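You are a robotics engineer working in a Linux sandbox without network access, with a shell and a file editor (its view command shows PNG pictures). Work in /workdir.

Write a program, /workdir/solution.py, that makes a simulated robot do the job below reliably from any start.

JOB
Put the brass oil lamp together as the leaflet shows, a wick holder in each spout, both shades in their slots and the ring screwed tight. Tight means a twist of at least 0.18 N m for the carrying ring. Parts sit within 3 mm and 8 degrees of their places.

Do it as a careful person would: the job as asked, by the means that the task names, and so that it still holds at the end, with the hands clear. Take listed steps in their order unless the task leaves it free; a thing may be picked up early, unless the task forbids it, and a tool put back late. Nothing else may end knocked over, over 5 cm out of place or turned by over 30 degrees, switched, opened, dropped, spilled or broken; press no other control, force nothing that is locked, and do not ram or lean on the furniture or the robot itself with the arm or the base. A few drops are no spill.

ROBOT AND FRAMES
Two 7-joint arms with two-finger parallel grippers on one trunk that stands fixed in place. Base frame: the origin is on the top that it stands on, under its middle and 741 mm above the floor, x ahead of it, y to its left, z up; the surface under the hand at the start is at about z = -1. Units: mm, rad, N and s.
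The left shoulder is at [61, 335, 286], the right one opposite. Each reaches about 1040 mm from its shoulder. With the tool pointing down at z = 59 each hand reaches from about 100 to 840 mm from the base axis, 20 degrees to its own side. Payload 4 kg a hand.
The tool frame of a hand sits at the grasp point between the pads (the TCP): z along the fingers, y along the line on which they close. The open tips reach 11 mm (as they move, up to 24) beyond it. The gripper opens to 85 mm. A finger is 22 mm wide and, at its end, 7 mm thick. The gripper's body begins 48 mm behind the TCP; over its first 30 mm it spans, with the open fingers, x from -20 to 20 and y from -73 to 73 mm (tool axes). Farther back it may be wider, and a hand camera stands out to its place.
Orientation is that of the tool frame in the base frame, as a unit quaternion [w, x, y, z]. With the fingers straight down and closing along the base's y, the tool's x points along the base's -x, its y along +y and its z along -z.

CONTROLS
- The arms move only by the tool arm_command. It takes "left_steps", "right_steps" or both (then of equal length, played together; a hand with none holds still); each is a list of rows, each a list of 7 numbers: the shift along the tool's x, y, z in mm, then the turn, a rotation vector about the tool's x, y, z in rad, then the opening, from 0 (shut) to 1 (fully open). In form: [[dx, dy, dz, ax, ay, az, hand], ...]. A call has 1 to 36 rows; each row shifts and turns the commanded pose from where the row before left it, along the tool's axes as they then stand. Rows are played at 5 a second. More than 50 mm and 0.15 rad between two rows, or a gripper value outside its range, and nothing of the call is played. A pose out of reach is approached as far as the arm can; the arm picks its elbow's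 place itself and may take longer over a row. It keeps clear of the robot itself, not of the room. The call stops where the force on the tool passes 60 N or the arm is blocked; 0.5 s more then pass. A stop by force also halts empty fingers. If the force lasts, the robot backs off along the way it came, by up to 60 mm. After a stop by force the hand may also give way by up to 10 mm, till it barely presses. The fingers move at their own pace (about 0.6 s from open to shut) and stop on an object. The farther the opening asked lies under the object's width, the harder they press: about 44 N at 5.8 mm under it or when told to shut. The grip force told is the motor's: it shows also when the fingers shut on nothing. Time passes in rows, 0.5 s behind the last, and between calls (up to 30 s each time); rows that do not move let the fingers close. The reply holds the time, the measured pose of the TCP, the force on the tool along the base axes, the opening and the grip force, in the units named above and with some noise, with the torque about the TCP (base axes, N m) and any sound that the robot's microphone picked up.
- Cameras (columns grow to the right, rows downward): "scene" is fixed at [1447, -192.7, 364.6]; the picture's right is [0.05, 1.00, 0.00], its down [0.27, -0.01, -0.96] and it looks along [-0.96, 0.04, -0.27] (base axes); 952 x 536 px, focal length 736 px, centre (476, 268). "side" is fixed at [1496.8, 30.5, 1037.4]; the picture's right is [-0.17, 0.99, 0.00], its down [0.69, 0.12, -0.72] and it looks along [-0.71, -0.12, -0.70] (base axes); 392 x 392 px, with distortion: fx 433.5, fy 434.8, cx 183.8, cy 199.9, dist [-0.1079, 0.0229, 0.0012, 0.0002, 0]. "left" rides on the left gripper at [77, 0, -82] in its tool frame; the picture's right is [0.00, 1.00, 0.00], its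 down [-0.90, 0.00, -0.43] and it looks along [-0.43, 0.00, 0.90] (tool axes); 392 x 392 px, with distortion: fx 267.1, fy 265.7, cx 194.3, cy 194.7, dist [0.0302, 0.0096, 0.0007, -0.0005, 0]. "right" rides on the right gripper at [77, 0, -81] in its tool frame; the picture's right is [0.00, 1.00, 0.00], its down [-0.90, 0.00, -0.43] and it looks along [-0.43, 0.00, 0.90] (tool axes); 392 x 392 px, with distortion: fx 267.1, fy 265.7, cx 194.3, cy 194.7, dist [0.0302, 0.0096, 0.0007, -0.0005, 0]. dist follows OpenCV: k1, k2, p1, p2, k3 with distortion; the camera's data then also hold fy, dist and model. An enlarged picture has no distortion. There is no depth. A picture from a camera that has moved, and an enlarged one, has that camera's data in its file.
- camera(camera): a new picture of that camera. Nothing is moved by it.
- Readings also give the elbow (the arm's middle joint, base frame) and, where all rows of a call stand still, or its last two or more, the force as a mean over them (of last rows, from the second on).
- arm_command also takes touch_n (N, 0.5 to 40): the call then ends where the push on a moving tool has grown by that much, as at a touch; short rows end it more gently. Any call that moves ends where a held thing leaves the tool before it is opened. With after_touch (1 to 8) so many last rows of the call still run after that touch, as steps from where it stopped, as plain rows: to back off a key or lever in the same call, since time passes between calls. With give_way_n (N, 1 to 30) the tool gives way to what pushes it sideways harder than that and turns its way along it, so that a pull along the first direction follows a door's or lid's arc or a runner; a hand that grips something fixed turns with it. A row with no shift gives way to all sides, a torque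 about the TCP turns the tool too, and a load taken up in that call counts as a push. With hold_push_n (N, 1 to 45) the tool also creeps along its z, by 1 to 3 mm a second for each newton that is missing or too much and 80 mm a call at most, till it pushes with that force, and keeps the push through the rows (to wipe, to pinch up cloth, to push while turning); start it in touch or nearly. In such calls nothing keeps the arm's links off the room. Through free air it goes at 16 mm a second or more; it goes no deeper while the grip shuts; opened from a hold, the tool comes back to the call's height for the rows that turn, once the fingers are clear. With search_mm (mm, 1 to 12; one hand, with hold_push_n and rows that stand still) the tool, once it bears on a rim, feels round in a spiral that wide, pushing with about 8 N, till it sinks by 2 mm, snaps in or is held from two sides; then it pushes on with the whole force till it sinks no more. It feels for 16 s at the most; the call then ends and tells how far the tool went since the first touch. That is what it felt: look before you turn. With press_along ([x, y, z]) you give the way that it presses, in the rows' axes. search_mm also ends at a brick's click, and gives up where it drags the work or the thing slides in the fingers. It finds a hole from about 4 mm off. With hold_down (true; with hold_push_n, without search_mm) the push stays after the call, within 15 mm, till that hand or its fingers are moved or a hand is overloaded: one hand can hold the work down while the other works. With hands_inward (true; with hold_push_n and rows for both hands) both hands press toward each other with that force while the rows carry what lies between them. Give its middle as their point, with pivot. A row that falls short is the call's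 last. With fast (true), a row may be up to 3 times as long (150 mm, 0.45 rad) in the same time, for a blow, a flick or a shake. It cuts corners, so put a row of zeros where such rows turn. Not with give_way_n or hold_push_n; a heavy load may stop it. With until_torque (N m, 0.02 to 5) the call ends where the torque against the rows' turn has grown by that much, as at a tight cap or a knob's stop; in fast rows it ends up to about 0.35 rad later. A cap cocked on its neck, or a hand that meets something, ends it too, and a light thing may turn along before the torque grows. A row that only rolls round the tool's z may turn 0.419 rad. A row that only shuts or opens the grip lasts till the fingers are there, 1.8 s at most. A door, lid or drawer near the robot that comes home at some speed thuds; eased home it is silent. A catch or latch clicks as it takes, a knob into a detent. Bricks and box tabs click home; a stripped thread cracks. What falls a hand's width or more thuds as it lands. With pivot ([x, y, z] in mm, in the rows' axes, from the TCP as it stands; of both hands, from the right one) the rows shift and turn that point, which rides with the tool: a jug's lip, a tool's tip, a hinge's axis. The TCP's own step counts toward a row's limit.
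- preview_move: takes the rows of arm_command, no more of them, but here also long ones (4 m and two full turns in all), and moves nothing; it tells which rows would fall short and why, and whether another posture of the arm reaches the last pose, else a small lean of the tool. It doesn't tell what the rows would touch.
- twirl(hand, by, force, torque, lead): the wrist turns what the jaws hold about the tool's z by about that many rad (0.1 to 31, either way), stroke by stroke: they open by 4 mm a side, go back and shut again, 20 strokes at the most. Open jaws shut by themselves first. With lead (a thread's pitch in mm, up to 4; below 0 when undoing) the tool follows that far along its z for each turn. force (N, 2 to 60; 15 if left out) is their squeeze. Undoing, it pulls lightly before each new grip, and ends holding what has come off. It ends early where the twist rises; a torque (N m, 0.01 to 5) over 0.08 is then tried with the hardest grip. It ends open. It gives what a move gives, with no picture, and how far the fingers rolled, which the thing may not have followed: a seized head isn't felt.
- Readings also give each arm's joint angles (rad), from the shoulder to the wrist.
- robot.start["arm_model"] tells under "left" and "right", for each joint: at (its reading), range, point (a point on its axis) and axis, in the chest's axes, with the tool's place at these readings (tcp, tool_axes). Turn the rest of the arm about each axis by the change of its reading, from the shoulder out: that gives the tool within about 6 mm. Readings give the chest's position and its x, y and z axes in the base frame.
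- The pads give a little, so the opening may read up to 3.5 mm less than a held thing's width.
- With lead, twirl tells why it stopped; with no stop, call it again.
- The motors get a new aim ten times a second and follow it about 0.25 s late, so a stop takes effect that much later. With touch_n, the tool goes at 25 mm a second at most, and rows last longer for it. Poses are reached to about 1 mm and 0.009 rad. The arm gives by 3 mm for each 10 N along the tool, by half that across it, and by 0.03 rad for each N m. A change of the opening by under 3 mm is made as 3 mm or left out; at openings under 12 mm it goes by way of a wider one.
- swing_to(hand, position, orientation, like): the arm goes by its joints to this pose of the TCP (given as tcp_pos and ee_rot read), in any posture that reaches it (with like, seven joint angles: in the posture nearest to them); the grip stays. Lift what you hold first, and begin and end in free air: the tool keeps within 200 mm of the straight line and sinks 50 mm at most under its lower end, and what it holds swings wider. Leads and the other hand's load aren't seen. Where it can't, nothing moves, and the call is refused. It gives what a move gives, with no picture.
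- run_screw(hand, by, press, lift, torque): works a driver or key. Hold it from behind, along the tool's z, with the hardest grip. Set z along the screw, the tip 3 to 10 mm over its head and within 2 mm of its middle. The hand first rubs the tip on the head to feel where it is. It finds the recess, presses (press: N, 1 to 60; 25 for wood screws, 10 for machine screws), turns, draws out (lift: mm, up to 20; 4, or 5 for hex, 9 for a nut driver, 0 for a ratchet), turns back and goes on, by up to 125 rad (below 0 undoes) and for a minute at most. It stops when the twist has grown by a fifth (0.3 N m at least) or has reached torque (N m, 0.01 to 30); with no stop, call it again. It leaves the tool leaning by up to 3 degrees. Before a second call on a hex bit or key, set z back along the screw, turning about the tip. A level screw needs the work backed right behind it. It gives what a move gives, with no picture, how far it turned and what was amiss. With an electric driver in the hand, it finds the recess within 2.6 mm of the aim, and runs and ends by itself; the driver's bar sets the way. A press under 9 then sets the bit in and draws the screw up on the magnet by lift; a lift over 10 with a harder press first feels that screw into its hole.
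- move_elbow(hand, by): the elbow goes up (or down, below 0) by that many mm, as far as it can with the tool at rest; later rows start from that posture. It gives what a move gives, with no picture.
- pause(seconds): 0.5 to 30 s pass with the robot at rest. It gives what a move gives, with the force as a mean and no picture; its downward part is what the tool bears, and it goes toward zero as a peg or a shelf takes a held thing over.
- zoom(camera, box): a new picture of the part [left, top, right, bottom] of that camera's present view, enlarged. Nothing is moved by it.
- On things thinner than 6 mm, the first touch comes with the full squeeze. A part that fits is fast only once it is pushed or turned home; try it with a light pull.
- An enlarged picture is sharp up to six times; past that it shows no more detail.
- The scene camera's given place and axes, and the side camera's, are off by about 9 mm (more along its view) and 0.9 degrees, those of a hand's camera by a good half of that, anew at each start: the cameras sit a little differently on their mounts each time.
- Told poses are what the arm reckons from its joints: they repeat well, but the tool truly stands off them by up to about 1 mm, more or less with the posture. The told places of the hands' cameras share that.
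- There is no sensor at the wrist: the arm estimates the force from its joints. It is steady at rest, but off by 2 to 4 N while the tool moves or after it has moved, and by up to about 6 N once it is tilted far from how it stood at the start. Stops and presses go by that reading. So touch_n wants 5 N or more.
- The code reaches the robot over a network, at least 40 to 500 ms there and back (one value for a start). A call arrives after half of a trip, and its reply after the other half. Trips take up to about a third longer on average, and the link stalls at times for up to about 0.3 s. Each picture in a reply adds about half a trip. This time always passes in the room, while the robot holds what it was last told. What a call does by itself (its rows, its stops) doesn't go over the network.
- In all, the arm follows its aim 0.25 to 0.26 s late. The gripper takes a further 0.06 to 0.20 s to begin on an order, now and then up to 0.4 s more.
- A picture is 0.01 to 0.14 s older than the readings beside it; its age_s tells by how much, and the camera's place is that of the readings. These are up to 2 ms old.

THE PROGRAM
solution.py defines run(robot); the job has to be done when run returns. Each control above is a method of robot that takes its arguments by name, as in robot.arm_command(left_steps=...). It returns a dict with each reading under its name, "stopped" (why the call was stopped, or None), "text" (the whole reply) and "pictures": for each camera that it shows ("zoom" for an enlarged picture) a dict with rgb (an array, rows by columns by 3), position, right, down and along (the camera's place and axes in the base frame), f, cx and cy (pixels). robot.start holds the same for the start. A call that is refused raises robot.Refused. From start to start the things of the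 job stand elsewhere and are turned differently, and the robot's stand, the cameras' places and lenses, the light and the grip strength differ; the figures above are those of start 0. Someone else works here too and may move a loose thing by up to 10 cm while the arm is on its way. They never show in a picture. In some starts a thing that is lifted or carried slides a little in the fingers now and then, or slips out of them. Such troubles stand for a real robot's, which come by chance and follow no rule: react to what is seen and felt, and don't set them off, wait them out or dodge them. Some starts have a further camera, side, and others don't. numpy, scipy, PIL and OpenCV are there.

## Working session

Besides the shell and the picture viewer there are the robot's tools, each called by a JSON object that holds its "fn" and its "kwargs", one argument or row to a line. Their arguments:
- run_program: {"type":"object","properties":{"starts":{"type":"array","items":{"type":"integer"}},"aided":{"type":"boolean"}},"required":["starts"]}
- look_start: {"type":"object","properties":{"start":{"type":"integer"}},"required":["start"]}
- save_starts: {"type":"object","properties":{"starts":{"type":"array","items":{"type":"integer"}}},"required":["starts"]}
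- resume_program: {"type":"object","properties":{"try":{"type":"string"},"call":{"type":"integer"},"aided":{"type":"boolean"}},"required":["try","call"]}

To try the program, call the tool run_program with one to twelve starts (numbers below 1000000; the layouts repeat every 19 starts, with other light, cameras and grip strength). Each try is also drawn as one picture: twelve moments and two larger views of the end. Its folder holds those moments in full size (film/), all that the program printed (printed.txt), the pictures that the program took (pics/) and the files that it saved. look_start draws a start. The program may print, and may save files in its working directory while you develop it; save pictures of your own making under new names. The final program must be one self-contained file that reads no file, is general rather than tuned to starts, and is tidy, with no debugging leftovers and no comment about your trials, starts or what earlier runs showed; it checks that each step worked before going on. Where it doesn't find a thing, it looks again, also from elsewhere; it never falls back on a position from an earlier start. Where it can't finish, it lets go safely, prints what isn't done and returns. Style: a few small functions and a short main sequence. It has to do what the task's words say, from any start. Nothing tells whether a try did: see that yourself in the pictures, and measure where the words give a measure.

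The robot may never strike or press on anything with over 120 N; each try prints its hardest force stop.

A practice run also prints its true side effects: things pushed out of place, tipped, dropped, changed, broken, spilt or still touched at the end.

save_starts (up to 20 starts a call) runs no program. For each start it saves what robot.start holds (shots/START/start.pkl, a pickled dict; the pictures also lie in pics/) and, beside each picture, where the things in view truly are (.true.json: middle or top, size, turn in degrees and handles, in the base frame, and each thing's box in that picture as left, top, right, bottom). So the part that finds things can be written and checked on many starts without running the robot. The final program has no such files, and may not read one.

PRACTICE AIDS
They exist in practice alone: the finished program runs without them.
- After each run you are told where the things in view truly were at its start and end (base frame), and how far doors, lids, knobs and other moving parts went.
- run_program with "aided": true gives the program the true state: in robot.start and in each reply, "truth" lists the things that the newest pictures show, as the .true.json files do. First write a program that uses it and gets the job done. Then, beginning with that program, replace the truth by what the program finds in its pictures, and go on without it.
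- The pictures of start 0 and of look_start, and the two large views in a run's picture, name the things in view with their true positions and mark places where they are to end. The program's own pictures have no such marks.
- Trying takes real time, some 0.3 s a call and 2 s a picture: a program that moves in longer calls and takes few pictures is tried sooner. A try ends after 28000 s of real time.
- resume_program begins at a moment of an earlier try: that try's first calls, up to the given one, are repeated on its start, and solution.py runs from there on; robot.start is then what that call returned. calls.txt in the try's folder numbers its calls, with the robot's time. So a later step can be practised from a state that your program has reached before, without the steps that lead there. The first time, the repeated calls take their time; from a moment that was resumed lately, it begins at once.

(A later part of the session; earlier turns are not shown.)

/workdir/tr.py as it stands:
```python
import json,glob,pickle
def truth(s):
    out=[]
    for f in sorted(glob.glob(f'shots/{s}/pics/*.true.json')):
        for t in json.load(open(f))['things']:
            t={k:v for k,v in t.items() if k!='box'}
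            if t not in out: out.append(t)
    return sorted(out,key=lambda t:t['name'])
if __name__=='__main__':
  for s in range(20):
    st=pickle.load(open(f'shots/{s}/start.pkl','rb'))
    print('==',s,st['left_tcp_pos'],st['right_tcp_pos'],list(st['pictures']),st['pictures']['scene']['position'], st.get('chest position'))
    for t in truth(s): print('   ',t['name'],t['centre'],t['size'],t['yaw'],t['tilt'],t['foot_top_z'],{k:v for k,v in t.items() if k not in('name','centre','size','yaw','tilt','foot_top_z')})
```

```bash
cd /workdir && cat src/4_bench.py
```

```text
# ---------------------------------------------------------------- what stands where

CELL = 5
CELLS = np.mgrid[-300:1100:CELL, -950:550:CELL, 0:1].transpose(1, 2, 3, 0)[:, :, 0].astype(float)
WOOD_HEIGHT, LEAFLET_HEIGHT = 16, 270
LOOKOUTS = {"left": [(400, 100, 0, 20), (210, 190, 35, -5)],
            "right": [(330, -550, -40, 15), (650, -330, 0, 25), (450, -150, 0, 25), (210, -190, 0, -5)]}


class Bench:
    """The table, the loose parts on it, and the lamp as far as it is built."""

    def __init__(self):
        self.table, self.loose, self.foot, self.fitted = -4.0, [], None, {}
        self.free, self.wood = np.zeros((2,) + CELLS.shape[:2], bool)

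    @property
    def lamp(self):
        return [self.foot, *self.fitted.values()] if self.foot else []

    def spare(self, kind):
        return [part for part in self.loose if part.kind is kind]

    def missing(self, kind):
        return kind.count - sum(part.kind is kind for part in self.loose + self.lamp)

    def carrier(self, seat):
        return next(part for part in self.lamp if part.kind is seat.carrier)

    def goal(self, seat):
        return self.carrier(seat).pose @ pose(seat.place)

    def lamp_kind(self):
        """The lamp as one thing to look for."""
        placed = [(part.kind.shape, inv(self.foot.pose) @ part.pose) for part in self.lamp] or [(FOOT.shape, pose())]
        shape = Shape([apply(T, piece) for shape, T in placed for piece in shape.pieces])
        return Kind("lamp", shape, [], period=180)

    def move_lamp(self, change):
        for part in self.lamp:
            part.pose = change @ part.pose

    def note(self, part, picture):
        """Takes in a part that was just seen, in place of what was believed before."""
        if part.kind in KINDS:
            self.loose = [old for old in self.loose if norm((old.middle - part.middle)[:2]) > 12] + [part]
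            if self.missing(part.kind) < 0:
                self.loose.remove(self.spare(part.kind)[0])
        elif self.foot:
            self.move_lamp(nearest_twin(part, self.foot.pose) @ inv(self.foot.pose))
        else:
            self.foot = Part(FOOT, Fit(FOOT.shape, part.pose, [picture], (2, 2, 4, 0.01, 0.01, 5)).pose)
            self.table = self.foot.pose[2, 3]

    def study(self, picture):
        scene = Scene(picture, self.table)
        self.loose = [part for part in self.loose if not scene.lacks(part)]
        for patch in scene.strangers(self.loose + self.lamp):
            for part in scene.parts_in(patch, KINDS + [self.lamp_kind()]):
                self.note(part, picture)

    def chart(self, scene):
        picture = scene.picture
        for layer, mask, height in ((self.free, picture.colours.table, 0), (self.wood, picture.colours.wood, WOOD_HEIGHT)):
            pixels = picture.project(CELLS + (self.table + height) * UP)
            layer |= picture.holds(pixels) & (sample(np.float32(mask & ~scene.hidden), pixels) > 0.5)

    def look_around(self, hand):
        """Takes an overview from where the hand is, and a closer picture of all that is new in it."""
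        scene = Scene(hand.picture(), self.table)
        self.chart(scene)
        self.loose = [part for part in self.loose if not scene.lacks(part)]
        for patch in scene.strangers(self.loose + self.lamp):
            place = scene.place_of(patch, self.table + 15)
            if scene.covered_by(self.loose + self.lamp)[patch].mean() < 0.95 and norm(place) < 1100:
                self.study(hand.picture(place, 125))

    def fixtures(self):
        """Points on the wooden blocks, and on a box around the leaflet: the one large thing that is not the lamp."""
        top = np.zeros(self.free.shape, np.uint8)
        fill(top, [np.argwhere(opened(self.free, 3))[:, ::-1]])
        taken = (top > 0) & ~self.free
        tall = large(opened(taken, 40 / CELL), 25000 / CELL ** 2)
        blocks = grown(opened(taken & self.wood, 1), 2) & taken
        wall = CELLS[tall & grown(~tall, 1)][::2]
        points = [CELLS[blocks] + WOOD_HEIGHT * UP, CELLS[::4, ::4][tall[::4, ::4]] + LEAFLET_HEIGHT * UP]
        return np.vstack(points + [wall + z * UP for z in range(LEAFLET_HEIGHT, 0, -25)]) + self.table * UP


def nearest_twin(part, like):
    """Of the poses that the part may as well be said to have, the one that is turned most like the given."""
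    change = inv(part.pose) @ like
    spin = np.degrees(np.arctan2(change[1, 0] - change[0, 1], change[0, 0] + change[1, 1]))
    return part.pose @ turned("z", 180 * round(spin / 180) if part.kind.period == 180 else spin)


# ---------------------------------------------------------------- planning

LEAST_GAP, ROUTE_GAP, JAW_PLAY = 1.5, 15, 13


def lowest(boxes, T):
    reach = np.minimum((boxes[:, 0:6:2] + boxes[:, 6:]) * T[2, :3], (boxes[:, 1:6:2] - boxes[:, 6:]) * T[2, :3])
    return T[2, 3] + (reach.sum(1) - boxes[:, 6]).min()


def gap(boxes, T, points):
    """The distance, up to 30, between the points and rounded boxes that are mirrored in y."""
    low, high, rounding = boxes[:, 0:6:2], boxes[:, 1:6:2], boxes[:, 6:]
    local = (points - T[:3, 3]) @ T[:3, :3]
    x, y, z = local.T
    np.abs(y, out=y)
    (x0, _, z0), (x1, y1, z1) = low.min(0) - 30, high.max(0) + 30
    near = local[(y < y1) & (x > x0) & (x < x1) & (z > z0) & (z < z1), None]
    outside = np.maximum(np.maximum(low + rounding - near, near - high + rounding), 0)
    return (np.sqrt(np.einsum("pbk,pbk->pb", outside, outside)) - rounding.T).min(initial=30)


@dataclass(eq=False)
class Hold:
    """A hand's hold on a part; `tool` is the tool's pose in the part's frame."""
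    kind: Kind
    tool: np.ndarray
    width: float
    cost: float = 0


class Room:
    """All that a hand has to keep clear of."""

    def __init__(self, bench, without=None):
        parts = [apply(part.pose, part.kind.shape.skin(5)) for part in bench.loose + bench.lamp if part is not without]
        self.table, self.points = bench.table, np.vstack([bench.fixtures(), TRUNK.skin(15), *parts])
        self.tree = cKDTree(self.points)

    def clearance(self, hand, T, opening, load=None):
        boxes = hand_boxes(opening)
        forearm = np.linspace(hand.wrist_at(T), hand.elbow_at(T), 5)
        gaps = [gap(boxes, T, self.points), lowest(boxes[2:], T) - self.table - 4,
                self.tree.query(forearm, distance_upper_bound=90)[0].min() - 60]
        if load:
            gaps.append(gap(load.kind.shape.bounds, T @ inv(load.tool), self.points))
            gaps.append(lowest(load.kind.shape.bounds, T @ inv(load.tool)) - self.table)
        return min(gaps)

    def effort(self, hand, T, opening, depth=0):
        """How hard it is to take or leave a part with the tool at T; infinite where it cannot be done."""
        if abs(T[2, 1]) > 0.1 or not -52 < angles_of(T)[1] < 72:
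            return np.inf
        hover, lifted, _ = approach(T)
        stops = [T, shifted(T, (depth + 15) * UP), shifted(T, depth / 2 * UP), (hover + lifted) / 2, hover]
        total = max(hand.strain(stop) for stop in (stops[0], stops[1], hover))
        for stop in stops:
            if total < np.inf:
                clearance = self.clearance(hand, stop, opening)
                total += 6 / clearance if clearance > LEAST_GAP else np.inf
        return total

    def routes(self, hand, start, end, opening, load=None):
        """Clear ways between two tool poses that go no higher than they have to, the plainest first."""
        shares = np.linspace(0, 1, 31)[:, None]
        angles = Rotation.from_matrix([start[:3, :3], end[:3, :3]]).as_euler("ZYX", degrees=True)
        headings = [hand.bearing_at(T) + hand.twist_at(T) for T in (start, end)]
        turn, ahead = headings[1] - headings[0], (end - start)[:3, 3] * [1, 1, 0]
        turn = wrapped(turn) if abs(wrapped(turn)) < 30 else turn
        aside = np.cross(UP, ahead) / max(norm(ahead), 1) * np.sin(np.pi * shares)
        at_start, at_end = (self.clearance(hand, T, opening, load) - 0.5 for T in (start, end))
        gaps = np.minimum(np.minimum(at_start + 80 * shares, at_end + 80 * shares[::-1]), ROUTE_GAP)[:, 0]
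        for bulge, swing in itertools.product((0, 100, -100, 200, -200), (turn, turn - np.copysign(360, turn))):
            if abs(swing) <= max(abs(turn), 270):
                turns = turned("ZYX", angles[0] + shares * [swing, *wrapped(angles[1] - angles[0])[1:]])
                way = pose(start[:3, 3] + shares * ahead + bulge * aside) @ turns
                way[1:, 2, 3] = min(start[2, 3], end[2, 3]) if load else np.linspace(start, end, 31)[1:, 2, 3]
                way[-1] = end
                if self.lift_clear(hand, way, gaps, opening, load):
                    yield [*way[::3], end]

    def lift_clear(self, hand, way, gaps, opening, load):
        """Lifts the poses of a way, without dips, until each has its gap; tells whether that could be done."""
        def is_clear(T, least):
            return hand.strain(T) < np.inf and self.clearance(hand, T, opening, load) >= least

        for T, least in zip(way[1:-1], gaps[1:-1]):
            while not is_clear(T, least):
                T[2, 3] += 20
                if T[2, 3] > SAFE_HEIGHT + 40:
                    return False
        heights = ndimage.maximum_filter1d(way[:, 2, 3], 5)
        way[:, 2, 3] = np.minimum(np.maximum.accumulate(heights), np.maximum.accumulate(heights[::-1])[::-1])
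        way[:, 2, 3] = np.interp(range(len(way)), range(0, len(way), 3), way[::3, 2, 3])
        return all(is_clear(T, min(least, 8)) for T, least in zip(way[1:-1], gaps[1:-1]))


def approach(T):
    """The way in to a part: from behind, along the fingers, and last straight down."""
    lifted = shifted(T, 15 * UP)
    return [lifted @ pose((0, 0, -60)), lifted, T]


def holds(part, table):
    """The holds that a part allows as it rests, each as deep in the fingers as the table lets it be."""
    for grip, tilt in itertools.product(part.kind.grips, range(-180, 180, 5)):
        turn, upright = attitude(grip.heading, tilt), lean_of(part.pose) < 10
        twin = min(part.kind.twins(part.pose), key=lambda T: abs((T @ turn)[2, 1]) + (T @ turn)[2, 2])
        slant, boxes = angles_of(twin @ turn)[1], hand_boxes(grip.width + 3)
        if not -52 < slant < 72 or upright and (tilt < -20 or tilt % 10 and abs(tilt - grip.tilt) > 10):
            continue
        for bite in range(grip.bite, 2, -1):
            touch = (np.clip(slant / 30, -1, 1) * min(bite - 11, 0), 0, tip_depth(grip.width) - bite)
            tool = pose(grip.height * UP) @ turn @ inv(pose(touch))
            if lowest(boxes, twin @ tool) > table + LEAST_GAP and gap(boxes, tool, part.kind.shape.skin(5)) > 0:
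                yield Hold(part.kind, tool, grip.width, abs(tilt - grip.tilt) / 10 + (grip.bite - bite) / 10 + grip.cost)
                break


def stations(room, hand, hold, poses, depth=0):
    """The few easiest of these poses of a part, well apart, as (effort, pose) pairs."""
    chosen = []
    rated = [(room.effort(hand, T @ hold.tool, hold.width + JAW_PLAY, depth), T) for T in poses]
    for effort, T in sorted(rated, key=first):
        if effort < np.inf and all(angle_between(T, other) > 25 for _, other in chosen):
            chosen.append((effort, T))
    return chosen[:5]


@dataclass(eq=False)
class Plan:
    hand: Hand
    hold: Hold
    start: np.ndarray
    goal: np.ndarray


def plans(bench, hands, part, goals, depth, axial):
    """Ways to bring a part to one of the goals in one hold, the easiest first; an axial hold can spin the part."""
    room, rated = Room(bench, without=part), []
    for hold, hand in itertools.product(holds(part, bench.table), hands):
        ends = stations(room, hand, hold, goals, depth) if lean_of(hold.tool) > 179 or not axial else []
        begins = stations(room, hand, hold, part.kind.twins(part.pose)) if ends else []
        for (taking, start), (leaving, goal) in itertools.product(begins, ends):
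            turning = angle_between(start, goal) + angle_between(hand.at, start @ hold.tool) / 2
            rated.append((hold.cost + taking + leaving + turning / 120, Plan(hand, hold, start, goal)))
    return [plan for _, plan in sorted(rated, key=first)]


def free_spots(bench, hands, part):
    """Roomy places on the table that both hands can reach, the best first."""
    free = bench.free.copy()
    for other in bench.loose + bench.lamp[:1]:
        free &= norm((CELLS - other.middle)[..., :2], axis=2) > min(other.kind.shape.radius, 100)
    space = ndimage.distance_transform_edt(free)[::4, ::4] * CELL
    rated, spots = [], []
    for spot, around in zip(CELLS[::4, ::4].reshape(-1, 3), space.ravel()):
        if around > part.kind.shape.radius + 5:
            strain = sum(min(hand.strain(shifted(attitude(0, 0), spot + 100 * UP)), 8) for hand in hands)
            rated.append((strain + 200 / around + norm(spot - part.middle) / 200, spot))
    for _, spot in sorted(rated, key=first):
        if all(norm(spot - other) > 70 for other in spots):
            spots.append(spot)
    return spots[:5]
```

```bash
cd /workdir && cat src/5_job.py
```

```text
# ---------------------------------------------------------------- moving about

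def travel(bench, hand, end):
    for way in Room(bench).routes(hand, hand.at, end, hand.opening, hand.load):
        if hand.can_go(*way):
            if hand.go(*way, stride=35 if hand.load else 45):
                return
            break
    raise Setback(f"the {hand.side} hand did not get through")


def rise(bench, hand, height):
    """Takes the hand up, and in toward its shoulder as far as the arm needs."""
    inward = (hand.rest - hand.at)[:3, 3] * [1, 1, 0]
    for share in (0, 0.15, 0.3, 0.6, 1):
        end = shifted(hand.at, share * inward + (height - hand.at[2, 3]) * UP)
        if hand.at[2, 3] < height - 10 and hand.strain(end) < np.inf:
            with contextlib.suppress(Setback):
                travel(bench, hand, end)


def park(bench, hand):
    if not hand.is_parked():
        rise(bench, hand, SAFE_HEIGHT - 20)
        if hand.at[2, 3] < SAFE_HEIGHT - 40:
            raise Setback(f"the {hand.side} hand is boxed in")
        hand.swing(hand.rest)


def wake(hand):
    """Brings a hand to its resting place and calibrates its camera."""
    for inward in (0, 40, 80):
        top = shifted(hand.at, (-inward, 0, SAFE_HEIGHT - hand.at[2, 3]))
        if hand.can_go(top) and hand.go(top):
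            break
    hand.swing(hand.rest)
    for spin in (25, -50, 25):
        if hand.calibrate():
            break
        hand.move(hand.at @ turned("z", spin))


def survey(bench, hands, scatter):
    """Looks over the whole table; with scatter, from other places than the last time."""
    for hand, other in (hands, hands[::-1]):
        park(bench, other)
        park(bench, hand)
        hand.opening = FULL_OPENING
        for lookout in LOOKOUTS[hand.side]:
            x, y, heading, tilt = lookout + scatter * RANDOM.uniform(-1, 1, 4) * [50, 100, 30, 5]
            with contextlib.suppress(Setback):
                hand.move(shifted(attitude(heading, tilt), (x, y, SAFE_HEIGHT)))
                bench.look_around(hand)


# ---------------------------------------------------------------- taking and placing

def way_in(bench, part, plan, depth):
    """The way to the part, if the arm can play that and all the rest of the plan."""
    hand, hold, opening = plan.hand, plan.hold, plan.hold.width + JAW_PLAY
    taking, leaving = approach(plan.start @ hold.tool), approach(plan.goal @ hold.tool)
    above = shifted(leaving[2], (depth + 15) * UP)
    ways = itertools.islice(Room(bench).routes(hand, hand.at, taking[0], opening), 3)
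    way = next((way for way in ways if hand.can_go(*way, *taking[1:])), None)
    carries = itertools.islice(Room(bench, part).routes(hand, taking[0], above, hold.width, hold), 3)
    if way and any(hand.can_go(*way, taking[2], *carry, *leaving[::-1]) for carry in carries):
        return way
    return None


def set_out(bench, hands, part, goals, depth, axial=False):
    """Brings a hand before the part by the easiest plan that works, and gives that plan, if any."""
    options = plans(bench, hands, part, goals, depth, axial)
    for _ in range(20):
        if not options:
            break
        plan = options.pop(0)
        hand = plan.hand
        park(bench, hands[hand is hands[0]])
        way = way_in(bench, part, plan, depth)
        if not way and not hand.is_parked():
            park(bench, hand)
            way = way_in(bench, part, plan, depth)
        if way:
            hand.opening = plan.hold.width + JAW_PLAY
            hand.move(*way, stride=45)
            return plan
        options.sort(key=lambda other: other.hand is hand and angle_between(other.start, plan.start) < 20
                     and abs(angles_of(other.hold.tool)[1] - angles_of(plan.hold.tool)[1]) < 15)
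    return None


def is_holding(hand):
    return hand.load is not None and abs(hand.reading("grip_width") - hand.load.width) < min(4, hand.load.width / 2)


def take(bench, part, plan):
    """Looks at the part once more, grips it and lifts it."""
    hand, hold = plan.hand, plan.hold
    picture = hand.picture(part.middle, part.kind.shape.radius + 45)
    bench.study(picture)
    seen = [other for other in bench.spare(part.kind) if norm(other.middle - part.middle) < 15]
    if not seen:
        raise Setback(f"the {part.kind.name} is no longer there")
    part = seen[0].set_on(bench.table)
    match = Scene(picture, bench.table).judge(part)
    bench.loose.remove(seen[0])
    if match < 0.6 or angle_between(nearest_twin(part, plan.start), plan.start) > 15:
        raise Setback(f"the {part.kind.name} is not as it was")
    plan.start = nearest_twin(part, plan.start)
    hover, lifted, grasp = approach(plan.start @ hold.tool)
    hand.move(hover, (hover + lifted) / 2, stride=20)
    if not (hand.can_go(grasp) and hand.go(lifted, grasp, stride=5, touch_n=8)):
        if norm((hand.at - grasp)[:3, 3]) > 3:
            hand.move(hover, stride=15)
            raise Setback(f"the hand did not get to the {part.kind.name}")
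        hand.go(shifted(hand.at, 1.5 * UP))
    hand.set_opening(0)
    hand.load, hold.tool = hold, inv(plan.start) @ hand.at
    if is_holding(hand):
        hand.go(shifted(hand.at, 15 * UP), hover, stride=12)
    if not is_holding(hand):
        raise Setback(f"the {part.kind.name} is not in the hand")


def let_go(hand):
    """Opens the hand and draws it back."""
    hand.set_opening(hand.load.width + JAW_PLAY)
    hand.load = None
    hover, lifted, _ = approach(hand.at)
    hand.move(lifted, hover, stride=15)


def held_part(hand):
    return Part(hand.load.kind, hand.at @ inv(hand.load.tool))


def look_in_hand(hand):
    """Measures how the part sits in the fingers."""
    if not is_holding(hand):
        raise Setback(f"the {hand.load.kind.name} has slipped out")
    part, axes = held_part(hand), hand.at[:3, :3]
    picture = hand.picture(part.middle, min(part.kind.shape.radius, 55) + 10)
    steady = best_of(Fit(*part.solid, [picture], (1.5, 1, 0.7, 0.5, 0.5, 0.5), axes) for _ in range(2))
    slid = best_of(Fit(*part.solid, [picture], (4, 1, 4, 2, 6, 2), axes) for _ in range(5))
    fit = slid if slid.quality > steady.quality + (0.15 if part.kind is SHADE else 0.06) else steady
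    hand.load.tool = inv(nearest_twin(Part(part.kind, fit.pose), part.pose)) @ hand.at


def peeking_pose(bench, hand, seat, goal):
    """A tool pose near the seat from which the camera sees past the held part to where it has to go in."""
    room, hold, grip = Room(bench), hand.load, fingers(hand.load.width)
    above = shifted(goal, (seat.depth + 15) * UP) @ hold.tool
    heights = (0, ROD_SHOULDER - ROD_TOP) if seat.carrier is FOOT else (0,)
    mouth = goal[:3, 3] + np.vstack([circle(10, seat.depth + height, 12) for height in heights])
    rated = []
    for back, side, up in itertools.product(range(0, 70, 12), (0, -15, 15, -30, 30), (0, 20, 40)):
        T = shifted(above, apply(turned("z", angles_of(above)[0]), (-back, side, up)))
        screens = [(hold.kind.shape, T @ inv(hold.tool)), (grip, T)]
        hidden = np.any([shape.hides(at, mouth, (T @ hand.mount)[:3, 3]) for shape, at in screens], axis=0)
        rated.append((300 * hidden.mean() + norm([back, side, up]) + hand.strain(T), T))
    clear = (T for _, T in sorted(rated, key=first) if room.clearance(hand, T, hold.width, hold) > 5)
    return next(clear, above)


def look_at_seat(bench, hand, seat):
    """Measures where the part that carries the seat stands now."""
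    carrier = bench.carrier(seat)
    picture = hand.picture(apply(bench.goal(seat), (seat.depth - 8) * UP), 25 if seat.carrier is FOOT else 45)
    picture.screens += [part.solid for part in [held_part(hand)] + bench.lamp if part is not carrier]
    if seat.carrier is FOOT:
        fit = best_of(Fit(ROD_END, carrier.pose @ turned("z", yaw), [picture], (2, 2, 0.3, 0.2, 0.2, 6))
                      for yaw in (0, 0, *range(0, 180, 15)))
    else:
        fit = best_of(Fit(*carrier.solid, [picture], (2, 2, 0.3, 0.3, 0.3, 4)) for _ in range(5))
    if fit.quality < 0.5:
        raise Setback("the lamp is not where it was")
    found = nearest_twin(Part(carrier.kind, fit.pose), carrier.pose)
    mouth = apply(found, seat.place + seat.depth * UP)
    found = turned("z", np.degrees(np.arctan2(found[1, 0], found[0, 0])))
    found[:3, 3] = [*(mouth - apply(found, seat.place))[:2], carrier.pose[2, 3]]
    bench.move_lamp(pose((found - carrier.pose)[:3, 3]))
    carrier.pose = found


def line_up(bench, hand, seat, like):
    """Brings the held part just above its seat, and gives the pose that it is to end in."""
    goal = nearest_twin(Part(seat.kind, bench.goal(seat)), like)
    travel(bench, hand, peeking_pose(bench, hand, seat, goal))
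    look_in_hand(hand)
    look_at_seat(bench, hand, seat)
    goal = nearest_twin(Part(seat.kind, bench.goal(seat)), held_part(hand).pose)
    hand.settle(shifted(goal, (seat.depth + 6) * UP) @ hand.load.tool)
    return goal


def lower(hand, height, stride):
    """Lowers the held part straight to a height; tells whether it got there without a touch."""
    drop = held_part(hand).pose[2, 3] - height
    return drop < 0.5 or hand.go(shifted(hand.at, -drop * UP), stride=stride, touch_n=7)


def slide_home(hand, seat, goal, spiral):
    """Lowers the part onto its seat, feeling for the way where it catches; tells whether it got there."""
    bottom = goal[2, 3]
    stages = [(bottom + max(seat.depth - 22, 0), 2), (bottom + 7, 5), (bottom - 4, 1.5)]
    for _ in range(4):
        all(lower(hand, height, stride) for height, stride in stages)
        caught_at = held_part(hand).pose[2, 3]
        if caught_at < bottom + seat.leeway or not is_holding(hand):
            break
        hand.stay(2, search_mm=spiral, hold_push_n=10, press_along=(-hand.at[2, :3]).tolist())
        if held_part(hand).pose[2, 3] > caught_at - 1.5:
            break
    return is_holding(hand) and held_part(hand).pose[2, 3] < bottom + seat.leeway


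def is_seated(bench, hand, part):
    """Looks, if need be from several places, whether a part sits where it belongs."""
    for step in ((0, 0, 0), (-15, 25, -25), (0, -50, 0)):
        if any(step):
            travel(bench, hand, hand.at @ pose(step))
        picture = hand.picture(part.middle, min(part.kind.shape.radius, 70) + 15)
        picture.screens += [other.solid for other in bench.lamp]
        fit = best_of(Fit(*part.solid, [picture], (1.5, 1.5, 1.5, 2, 2, 3)) for _ in range(4))
        if fit.quality > 0.55 and norm((fit.pose - part.pose)[:3, 3]) < 5 and lean_of(fit.pose) < 8:
            return True
    return False


def put_down(bench, hand, goal):
    """Stands the held part on the table."""
    travel(bench, hand, shifted(goal, 20 * UP) @ hand.load.tool)
    look_in_hand(hand)
    hand.move(shifted(goal, 8 * UP) @ hand.load.tool, stride=10)
    lower(hand, goal[2, 3] - 4, 1.5)
    bench.loose.append(Part(hand.load.kind, goal))
    let_go(hand)


def resting_places(bench, hands, part):
    """For each roomy spot, the poses in which a part can be left there: first upright, then lying."""
    leans = part.kind.leans[part.kind is SHADE:2]
    for lean, spot in itertools.product(leans, free_spots(bench, hands, part)):
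        resting = part.kind.resting(lean, bench.table)[0]
        yield [pose(spot) @ turned("z", yaw) @ resting for yaw in range(0, 360, 15)]


def move_aside(bench, hands, part):
    """Puts a part where it is easier to take, and tells whether there was a way to."""
    for goals in resting_places(bench, hands, part):
        plan = set_out(bench, hands, part, goals, 5)
        if plan:
            take(bench, part, plan)
            put_down(bench, plan.hand, plan.goal)
            return True
    return False


def unload(bench, hand):
    """Frees the hand, leaving what it still holds on the table."""
    if is_holding(hand):
        for goals in resting_places(bench, [hand], held_part(hand)):
            for _, goal in stations(Room(bench), hand, hand.load, goals) if is_holding(hand) else []:
                with contextlib.suppress(Setback):
                    put_down(bench, hand, goal)
                if not is_holding(hand):
                    break
    if hand.load and not is_holding(hand):
        let_go(hand)


# ---------------------------------------------------------------- the ring

TIGHT = 0.27


def grip_anew(hand, axis):
    """Lets the ring stand and takes it again half a turn back, with the tool at a point of its axis."""
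    hand.set_opening(55)
    hand.roll(-180)
    hand.go(pose(axis, hand.at[:3, :3]))
    hand.set_opening(0)


def screw_tight(hand):
    """Turns the ring, which sits on the thread, until the twist shows that it is tight."""
    axis, total = hand.at[:3, 3] - 2 * UP, 0
    hand.stay(3)
    idle = hand.reading("moment")[2]
    for _ in range(24):
        if hand.twist_at(hand.at) < -70:
            grip_anew(hand, axis)
        if not is_holding(hand):
            break
        before = hand.at
        if hand.roll(hand.twist_at(before) + 95, hold_push_n=6 if total < 1900 else 25, until_torque=0.33):
            axis[:2] = (before + hand.at)[:2, 3] / 2
        else:
            hand.roll(10)
            hand.stay(3)
            if hand.reading("moment")[2] - idle > TIGHT:
                return
        total += hand.twist_at(before) - hand.twist_at(hand.at)
    raise Setback("the carrying ring does not get tight")


# ---------------------------------------------------------------- the job

def fit_part(bench, seat, part, plan):
    """Takes a part, brings it to its seat and makes sure that it sits there."""
    hand = plan.hand
    take(bench, part, plan)
    for spiral in (2, 3.5, 5):
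        goal = line_up(bench, hand, seat, plan.goal)
        if slide_home(hand, seat, goal, spiral) or not is_holding(hand):
            break
        hand.move(shifted(hand.at, (goal[2, 3] + seat.depth + 15 - held_part(hand).pose[2, 3]) * UP), stride=10)
    else:
        raise Setback(f"the {seat.kind.name} does not go home")
    if seat.kind is RING:
        screw_tight(hand)
        goal = pose(goal[:3, 3], held_part(hand).pose[:3, :3])
    let_go(hand)
    if not is_seated(bench, hand, Part(seat.kind, goal)):
        raise Setback(f"the {seat.kind.name} does not sit in its place")
    bench.fitted[seat] = Part(seat.kind, goal)
    hand.raise_elbow()


def advance(bench, hands, seat):
    """Fits a part to the seat if one can be brought there; else moves one, or its neighbour, to a better place."""
    spare = bench.spare(seat.kind)
    for part in spare:
        plan = set_out(bench, hands, part, seat.kind.twins(bench.goal(seat)), seat.depth, axial=seat.kind is RING)
        if plan:
            return fit_part(bench, seat, part, plan)
    neighbours = sorted((part for part in bench.loose if part not in spare), key=lambda part: norm(part.middle - spare[0].middle))
    if not any(move_aside(bench, hands, part) for part in spare + neighbours[:3]):
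        raise Setback(f"the {seat.kind.name} cannot be taken where it is")


def recover(bench, hands):
    """Frees the hand that was at work, takes it up and looks how things stand now."""
    for hand in hands:
        if not hand.is_parked():
            with contextlib.suppress(Setback):
                unload(bench, hand)
            rise(bench, hand, SAFE_HEIGHT - 20)
            if not hand.load:
                hand.set_opening(FULL_OPENING if hand.at[2, 3] > 300 else hand.opening)
                bench.look_around(hand)


def complete(bench, hands, seat):
    """Works on one step until it is done, and tells whether it is."""
    for attempt in range(12):
        try:
            if any(hand.load for hand in hands):
                raise Setback("a hand is not free")
            if bench.foot and bench.spare(seat.kind) and attempt % 3 != 2:
                advance(bench, hands, seat)
            else:
                survey(bench, hands, scatter=1)
        except Setback as setback:
            print(f"Setback: {setback}.")
            recover(bench, hands)
        if seat in bench.fitted:
            return True
    return False


def run(robot):
    hands, bench = [Hand(robot, "left"), Hand(robot, "right")], Bench()
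    with contextlib.suppress(Setback):
        for hand in hands:
            wake(hand)
        for scatter in (0, 1, 1):
            if not bench.foot or any(map(bench.missing, KINDS)):
                survey(bench, hands, scatter)
        all(complete(bench, hands, seat) for seat in STEPS)
    for hand in hands:
        with contextlib.suppress(Setback):
            park(bench, hand)
    undone = [seat.kind.name for seat in STEPS if seat not in bench.fitted]
    print("Not fitted: " + ", ".join(undone) if undone else "The lamp is put together.")
```

```bash
cd /workdir && cat dev.py mock.py; cat ed.py lg.sh; ls; ls runs 2>/dev/null | tail -30
```

```text
import pickle, time, builtins, traceback
np.set_printoptions(precision=2, suppress=True, linewidth=200)
LOG, T0 = [], time.time()
def print(*a):
    with open('out.txt', 'a') as f: builtins.print(*a, file=f)
    if str(a[0]).startswith(('Setback', 'Not fitted', 'The lamp')): builtins.print(*a)
def show(T): return f"{T[:3,3]} {Rotation.from_matrix(T[:3,:3]).as_euler('ZYX',degrees=True)}"
_picture = Hand.picture
def picture(self, *a, **k):
    p = _picture(self, *a, **k); p.n = len(LOG)
    LOG.append(dict(png=cv2.imencode('.png', p.rgb.astype(np.uint8))[1], f=p.f, cx=p.centre[0]+.5, cy=p.centre[1]+.5, eye=p.eye, at=self.at, side=self.side,
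                    w=float(self.reading('grip_width')), q=self.reading('joint angles'), tag=traceback.extract_stack()[-2].name, t=self.reply['t'], fits=[], truth=self.robot.truth))
    return p
Hand.picture = picture
class Spy:
    def __init__(s, robot): s.robot, s.start, s.Refused, s.n, s.truth = robot, robot.start, robot.Refused, 0, None
    def __getattr__(s, name):
        def call(**k):
            s.n += 1
            try: r = getattr(s.robot, name)(**k)
            except s.Refused as e: print(f'#{s.n}', name, 'REFUSED', str(e)[:200]); raise
            if name == 'zoom': s.truth = r.get('truth')
            elif name == 'preview_move':
                if 'every row is in reach' not in r['text']: print(f'#{s.n} preview', len(list(k.values())[0]), r['text'][:230].replace('\n', ' '))
            else:
                h = k.get('hand') or ('left' if 'left_steps' in k else 'right')
                ex = [l[:260] for l in r['text'].split('\n') if not l.startswith(('t:', 'left_', 'right_', 'chest')) and 'joints allow' not in l]
                T = pose(r[h+'_tcp_pos'], Rotation.from_quat(np.roll(r[h+'_ee_rot'], -1)).as_matrix())
                who = [f.name for f in traceback.extract_stack()[:-1] if f.name not in ('play', 'go', 'move')][-1]
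                print(f'#{s.n} t{r["t"]}', who, h[0], show(T), 'w', r[h+'_grip_width'], 'F', r[h+'_ft_force'], 'Mz', r[h+'_moment'][2], 'q', np.round(r[h+'_joint angles'], 1), *ex)
            return r
        return call
_run = run
def run(robot):
    try: _run(Spy(robot))
    except Exception: print(traceback.format_exc()); builtins.print(traceback.format_exc()[-150:])
    finally:
        pickle.dump(LOG, open('log.pkl', 'wb')); print('real', round(time.time()-T0), 'cpu', round(time.process_time()))
_Fit = Fit.__init__
def _fit(self, shape, guess, pictures, *a, **k):
    _Fit(self, shape, guess, pictures, *a, **k)
    name = next((n for n, v in globals().items() if v is shape or isinstance(v, Kind) and v.shape is shape), None)
    if hasattr(pictures[0], 'n'): LOG[pictures[0].n]['fits'].append((name, self.pose, self.quality, guess))
Fit.__init__ = _fit
def safe(f, *a):
    try: return f and f(*a)
    except Exception as e: print('   hook error', repr(e))
def hook(name, before=None, after=None):
    f = globals()[name]
    def g(*a, **k):
        s = safe(before, *a)
        try: r = f(*a, **k)
        except Setback as e: print('   !!', name, e); raise
        safe(after, r, s, *a)
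        return r
    globals()[name] = g
def nearest_truth(hand, part):
    mid = apply(part.pose, part.kind.shape.bounds[0, 4:6].mean() * UP)
    ts = [t for t in hand.robot.truth or [] if part.kind.name in t['name']]
    if not ts: return ''
    t = min(ts, key=lambda t: norm(mid - t['centre']))
    return f"err {mid - t['centre']} true yaw {t['yaw']} tilt {t['tilt']}"
def quals(): return f"pic {len(LOG)-1} q {np.array([f[2] for f in LOG[-1]['fits']][-14:])}"
hook('survey', after=lambda r, s, b, h, **k: print('   table', round(b.table, 1), 'foot', b.foot and show(b.foot.pose), 'missing', [k.name for k in KINDS if b.missing(k)], [(p.kind.name[:5], *p.middle[:2].round().astype(int).tolist(), round(lean_of(p.pose))) for p in b.loose]))
hook('advance', before=lambda b, h, seat: print('==', seat.kind.name, show(b.spare(seat.kind)[0].pose), 'cpu', round(time.process_time()), 'call', h[0].robot.n))
hook('is_seated', after=lambda r, s, b, h, part: print('   seated', r, show(inv(part.pose) @ max(LOG[-1]['fits'], key=lambda f: f[2])[1]), nearest_truth(h, part), quals()))
hook('screw_tight', after=lambda r, s, h: print('   tight', h.reading('moment')))
hook('plans', after=lambda r, s, *a: print('   plans', len(r)))
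hook('set_out', after=lambda r, s, *a: r and print('   plan', r.hand.side, 'take', angles_of(r.start @ r.hold.tool), 'leave', angles_of(r.goal @ r.hold.tool), 'w', r.hold.width, inv(r.hold.tool)[:3, 3]))
hook('take', after=lambda r, s, b, part, plan: print('   took', show(plan.start), nearest_truth(plan.hand, Part(part.kind, plan.start)), quals()))
def _inhand(r, s, hand):
    m = hand.load.kind.shape.middle; A, B = inv(s), inv(hand.load.tool)
    print('   in hand moved', apply(B, m) - apply(A, m), Rotation.from_matrix(B[:3, :3] @ A[:3, :3].T).as_rotvec(degrees=True), nearest_truth(hand, held_part(hand)), quals())
hook('look_in_hand', before=lambda hand: hand.load.tool, after=_inhand)
hook('look_at_seat', before=lambda b, h, seat: b.goal(seat), after=lambda r, s, b, h, seat: print('   seat', show(b.goal(seat)), 'moved', (b.goal(seat) - s)[:2, 3], round(angle_between(s, b.goal(seat)), 1), nearest_truth(h, b.carrier(seat)), quals()))
hook('slide_home', after=lambda r, s, hand, seat, goal, sp: print('   home', r, (held_part(hand).pose - goal)[:3, 3]))
"""Crude offline robot for smoke tests: python mock.py START [events]; events like drop:3 move:2 (n-th grip)"""
import os,sys; os.environ['OPENBLAS_NUM_THREADS']='1'
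import pickle,numpy as np,cv2
sys.path.insert(0,'/workdir'); os.chdir('/workdir')
from tr import truth
import solution as S
from solution import *
NAMES=dict(foot=FOOT,vase=VASE,ball=BALL,wick=WICK,cover=COVER,arm=BEAM,spool=SPOOL,collar=COLLAR,ring=RING)
class Mock:
    class Refused(Exception): pass
    def __init__(s,n,events=()):
        s.start=pickle.load(open(f'/workdir/shots/{n}/start.pkl','rb')); s.parts=[]; s.events=events; s.grips=0; s.t=0; s.turn=0
        tr=truth(n); s.table=[t for t in tr if 'foot' in t['name']][0]['centre'][2]-105
        for t in tr:
            k=FONT if t['name']=='oil font' else SHADE if t['name']=='lamp shade' else next((v for a,v in NAMES.items() if a in t['name'].split() and 'board' not in t['name']),None)
            if k: s.parts.append(Part(k,pose(t['centre'])@turned('z',t['yaw'])@turned('x',min(k.leans,key=lambda l:abs(l-t['tilt'])))).set_on(s.table))
        s.T={};s.w={};s.mount={};s.held={}
        for h in('left','right'):
            H=Hand(s,h); s.T[h]=H.at; s.mount[h]=H.mount; s.w[h]=85; s.held[h]=None
        s.foot=next(p for p in s.parts if p.kind is FOOT)
    def reply(s,stopped=None,mz=0):
        s.t+=1; r=dict(t=s.t,stopped=stopped,text=stopped or '',pictures={})
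        for h,T in s.T.items():
            r.update({h+'_tcp_pos':T[:3,3].tolist(),h+'_ee_rot':np.roll(Rotation.from_matrix(T[:3,:3]).as_quat(),1).tolist(),h+'_ft_force':[0,0,0],h+'_moment':[0,0,.4*(s.turn>1500 and s.held[h] is not None)],h+'_grip_width':s.w[h],h+'_grip_force':30,h+'_joint angles':[0]*7,h+'_elbow':[0,0,700]})
        return r
    def floor(s,p):
        d=norm((p.pose-s.foot.pose)[:2,3])
        z={WICK:102,SHADE:135}.get(p.kind)
        if z and 55<d<80: return s.table+z
        if d<4: return s.table+next(q.place[2] for q in STEPS if q.kind is p.kind)+4*(p.kind is RING and s.turn<100)
        return Part(p.kind,p.pose).set_on(s.table).pose[2,3]
    def put(s,h,T):
        s.T[h]=T
        if s.held[h]: s.held[h][0].pose=T@s.held[h][1]
    def arm_command(s,**k):
        h='left' if 'left_steps' in k else 'right'; assert len(k[h+'_steps'])<=36
        for r in k[h+'_steps']:
            assert norm(r[:3])<=50 and norm(r[3:6])<=(.419 if not any(r[:5]) else .15) and 0<=r[6]<=1 and all(isinstance(x,(int,float)) for x in r),r
            s.put(h,s.T[h]@pose(r[:3],Rotation.from_rotvec(r[3:6]).as_matrix())); w=r[6]*85
            if s.held[h]:
                p=s.held[h][0]
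                if w>s.w[h]+1: p.pose[2,3]=s.floor(p); s.held[h]=None
                elif f'drop:{s.grips}' in s.events and s.T[h][2,3]>130:
                    p.pose=Part(p.kind,pose((500,-100,0))@turned('x',p.kind.leans[-1])).set_on(s.table).pose; s.held[h]=None; s.w[h]=0; return s.reply('the held thing left the tool')
                elif p.pose[2,3]<s.floor(p)-1 and 'touch_n' in k: return s.reply('touch')
                elif 'until_torque' in k:
                    s.turn+=np.degrees(r[5])
                    if s.turn>1500: return s.reply('the torque grew')
            elif w<1 and s.w[h]>1:
                p=min(s.parts,key=lambda p:norm(p.middle-s.T[h][:3,3]))
                if norm(p.middle-s.T[h][:3,3])<40:
                    s.grips+=1; s.held[h]=p,inv(s.T[h])@p.pose; y=np.ptp(apply(s.held[h][1],p.kind.shape.corners)[:,1])
                    s.w[h]=min((g.width for g in p.kind.grips),key=lambda g:abs(g-y+2))
                    if f'move:{s.grips}' in s.events:
                        for q in s.parts:
                            if q.kind is BALL: q.pose=shifted(q.pose,(0,70,0))
                    if f'lamp:{s.grips}' in s.events:
                        for q in [q for q in s.parts if q.pose[2,3]>15 and q is not p]+[s.foot]: q.pose=shifted(q.pose,(40,50,0))
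            if not s.held[h]: s.w[h]=w
        return s.reply()
    def preview_move(s,**k):
        assert len(list(k.values())[0])<=36
        return dict(text='every row is in reach')
    def swing_to(s,hand,position,orientation,like): s.put(hand,pose(position,Rotation.from_quat(np.roll(orientation,-1)).as_matrix())); return s.reply()
    def move_elbow(s,**k): return s.reply()
    def pause(s,**k): return s.reply()
    def zoom(s,camera,box):
        z=640/(box[2]-box[0]); L=s.start['pictures'][camera]
        d=dict(rgb=np.zeros((640,640,3),np.uint8),f=L['f']*z,cx=(L['cx']-box[0])*z,cy=(L['cy']-box[1])*z); im=d['rgb']; im[:]=(60,100,180)
        p=Picture(d,s.T[camera]@s.mount[camera]); e=p.eye[:3,3]
        items=[(q.kind.shape,q.pose,(70,66,66) if q.kind is COLLAR else (200+i%3*25,150+i%3*30,50)) for i,q in enumerate(s.parts)]+[(ROD_END,s.foot.pose,(170,130,30))]
        items.sort(key=lambda a:a[1][2,3]+189*(a[0] is ROD_END))
        items+=[(PAD_STRIPES,s.T[camera],(150,150,150))]*(s.w[camera]>84)
        px=lambda P:np.round(p.project(P)*16).astype(np.int32)
        for sh,T,c in items:
            for piece in sh.pieces: cv2.fillConvexPoly(im,cv2.convexHull(px(apply(T,piece))),c,shift=4)
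            for i,r in enumerate(sh.rims):
                r=apply(T,r)
                if np.cross(r[1]-r[0],r[2]-r[1])@(e-r[0])>0:
                    m=np.zeros((640,640),np.uint8); cv2.fillConvexPoly(m,px(r),1,shift=4); im[m>0]=im[m>0]*(.8-.05*(i%4))
        return dict(pictures=dict(zoom=d))
if __name__=='__main__':
    m=Mock(int(sys.argv[1]),sys.argv[2:]); os.makedirs(f'/tmp/mock{sys.argv[1]}',exist_ok=True); os.chdir(f'/tmp/mock{sys.argv[1]}')
    if os.path.exists('out.txt'): os.remove('out.txt')
    S.run(m)
import glob
def sub(old,new,count=1):
    hits=[f for f in glob.glob('/workdir/src/*.py') if old in open(f).read()]
    assert len(hits)==1,(len(hits),old[:80])
    s=open(hits[0]).read(); assert count==0 or s.count(old)==count,(s.count(old),old[:80])
    open(hits[0],'w').write(s.replace(old,new))
def between(a,b,new):
    hits=[f for f in glob.glob('/workdir/src/*.py') if a in open(f).read()]
    assert len(hits)==1,(len(hits),a)
    s=open(hits[0]).read(); assert s.count(a)==1,a; i=s.index(a); j=s.index(b,i+1) if b else len(s)
    open(hits[0],'w').write(s[:i]+new+s[j:])
# sh lg.sh RUN FROMPATTERN NLINES [SKIP]: compact log excerpt
awk -v p="$2" 'index($0,p){f=1} f' runs/$1/out.txt | tail -n +$((${4:-0}+1)) | head -$3 | sed -E 's/ +/ /g; s/\[ /[/g; s/ \]/]/g; s/; the commanded pose.*//; s/the force on the tool changed by as much as was asked/TOUCH/; s/ \((left|right) hand\)//; s/([0-9]\.[0-9])[0-9]( -?[0-9.]+ -?1[78][0-9])[.0-9]*\]/\1\2]/' | cut -c1-${W:-230}
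col.py
det.py
dev.py
ed.py
geo.py
ih.py
lg.sh
lib0.py
lv.py
mk.sh
mock.py
mont.py
off.py
ov1.py
ov2.py
pics
plan.py
refine.py
runs
shots
solution.py
src
start0
sv.py
t_ring.py
t_survey.py
tr.py
002_start6
003_start0
004_start0
005_start0
006_start0
007_start19
008_start0
008_start1
008_start5
008_start6
009_start11
009_start4
010_start4
011_start0
011_start1
011_start13
011_start19
011_start2
011_start3
011_start5
011_start6
011_start7
011_start8
012_start0
012_start1
012_start13
012_start19
012_start5
012_start6
012_start7
```

```bash
cd /workdir && cat off.py ih.py tr.py mk.sh; ls runs/012_start0; ls runs/012_start0/film
```

```text
import os; os.environ['OPENBLAS_NUM_THREADS']='1'
import glob,json,pickle,time
for f in sorted(glob.glob('/workdir/src/*.py')): exec(compile(open(f).read(),f,'exec'))
from mont import mont
from PIL import Image
np.set_printoptions(precision=2,suppress=True,linewidth=200)
def eye(c): return pose(c['position'],Rotation.from_matrix(np.array([c[k] for k in('right','down','along')]).T).as_matrix())
def load(f):
    c=json.load(open(f.replace('.png','.json'))); c['rgb']=np.array(Image.open(f).convert('RGB')); return c
def draw(p,solids,s=1,crop=None):
    im=cv2.resize(p.rgb.astype(np.uint8),None,fx=s,fy=s,interpolation=cv2.INTER_CUBIC)
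    for sh,T in solids:
        for u in p.project(outline(p,sh,T)[0]): cv2.circle(im,tuple(np.round(((u+.5)*s-.5)*16).astype(int).tolist()),12,(255,0,0),-1,cv2.LINE_AA,4)
    if im.shape[1]>im.shape[0]:
        o=(im.shape[1]-im.shape[0])//2; im=im[:,o:o+im.shape[0]]
    return im
def show(T): return f"{T[:3,3]} {Rotation.from_matrix(T[:3,:3]).as_euler('ZYX',degrees=True)}"
def pics(run,*tags):
    out=[]
    for i,c in enumerate(pickle.load(open(glob.glob(f'/workdir/runs/{run}/log.pkl')[0],'rb'))):
        if tags and c['tag'] not in tags: continue
        c['rgb']=cv2.imdecode(c['png'],1); p=Picture(c,c['eye'],[(fingers(c['w']),c['at'])]); p.c=c; p.n=i; out.append(p)
    return out
def calibrated(run):
    P=pics(run); fn=f'/tmp/cal_{run}.pkl'
    try: C=pickle.load(open(fn,'rb'))
    except Exception:
        C={}
        for side in('left','right'):
            ps=[Picture(p.c,inv(p.c['at'])@p.eye) for p in P if p.c['tag']=='padopen' and p.c['side']==side]
            f=Fit(PAD_STRIPES,np.eye(4),ps,(4,4,4,.3,.3,.3))
            for i in range(30):
                g=Fit(PAD_STRIPES,pose(f.pose[:3,3]+RANDOM.normal(size=3)*(4 if i%2 else 1)),ps,(2,2,2,.3,.3,.3))
                if g.quality>f.quality: f=g
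            C[side]=f.pose; print(run,side,show(f.pose),f.quality)
        pickle.dump(C,open(fn,'wb'))
    for p in P: p.eye=p.c['at']@inv(C[p.c['side']])@inv(p.c['at'])@p.eye
    return P
def crop(p,solids,m,rad,n=400,sp=7):
    u=p.project(m); r=rad*p.scale_at(m); s=n/(2*r); o=u-r
    im=cv2.warpAffine(p.rgb.astype(np.uint8),np.array([[s,0,-o[0]*s],[0,s,-o[1]*s]]),(n,n),flags=cv2.INTER_CUBIC)
    for sh,T in solids:
        for q in p.project(outline(p,sh,T,spacing=sp/s)[0]): cv2.circle(im,tuple(np.round((q-o)*s*16).astype(int).tolist()),13,(255,0,0),-1,cv2.LINE_AA,4)
    cv2.putText(im,'%.1f'%(s*p.scale_at(m)),(2,14),0,.5,(255,255,255))
    return im
"""in-hand stats: python ih.py RUNGLOB"""
import sys,re,glob,numpy as np,collections
np.set_printoptions(precision=1,suppress=True,linewidth=200)
V=lambda s:np.array(s.split(),float); D=collections.defaultdict(list)
for f in sorted(glob.glob(f'runs/{sys.argv[1]}/out.txt')):
    first=False
    for l in open(f):
        if l.startswith('=='): k=l[3:l.index('[')].strip()
        if l.startswith('   plan '): m=re.findall(r'\[([^\]]*)\]',l); h,t=np.radians(V(m[1]))
        if l.startswith('   took') and 'err' in l: e0=V(re.search(r'err \[([^\]]*)',l)[1]); first=True
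        if l.startswith('   in hand') and first and 'err' in l:
            first=False; m=re.findall(r'\[([^\]]*)\]',l); mv,rot,e=map(V,m[:3])
            up=mv[0]*np.sin(t)-mv[2]*np.cos(t); fw=mv[0]*np.cos(t)+mv[2]*np.sin(t); ef=e[0]*np.cos(h)+e[1]*np.sin(h)
            slip=e[2]-up-e0[2]; D[k].append([e[2],ef,slip]); tilt=int(re.search(r'tilt (\d+)',l)[1])
            if abs(slip)>2.5 or 2<tilt<80 or abs(ef)>2.2: print(f[5:-8],k,'true drop %.1f fit up %.1f fw %.1f errz %.1f errfw %.1f'%(slip,up,fw,e[2],ef),'tilt',tilt,'rot',rot,re.search(r'pic \d+',l)[0],'q',V(m[3]).max())
for k,v in D.items(): v=np.array(v); print(k,len(v),'errz,errfw,drop mean',v.mean(0),'sd',v.std(0))
import json,glob,pickle
def truth(s):
    out=[]
    for f in sorted(glob.glob(f'shots/{s}/pics/*.true.json')):
        for t in json.load(open(f))['things']:
            t={k:v for k,v in t.items() if k!='box'}
            if t not in out: out.append(t)
    return sorted(out,key=lambda t:t['name'])
if __name__=='__main__':
  for s in range(20):
    st=pickle.load(open(f'shots/{s}/start.pkl','rb'))
    print('==',s,st['left_tcp_pos'],st['right_tcp_pos'],list(st['pictures']),st['pictures']['scene']['position'], st.get('chest position'))
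    for t in truth(s): print('   ',t['name'],t['centre'],t['size'],t['yaw'],t['tilt'],t['foot_top_z'],{k:v for k,v in t.items() if k not in('name','centre','size','yaw','tilt','foot_top_z')})
cat src/*.py dev.py "$@" > solution.py && python -c "import solution"
calls.txt
film
film.png
log.pkl
out.txt
pics
printed.txt
solution.py
00_0s.png
01_41s.png
02_63s.png
03_102s.png
04_151s.png
05_215s.png
06_272s.png
07_377s.png
08_518s.png
09_684s.png
10_758s.png
11_852s.png
```

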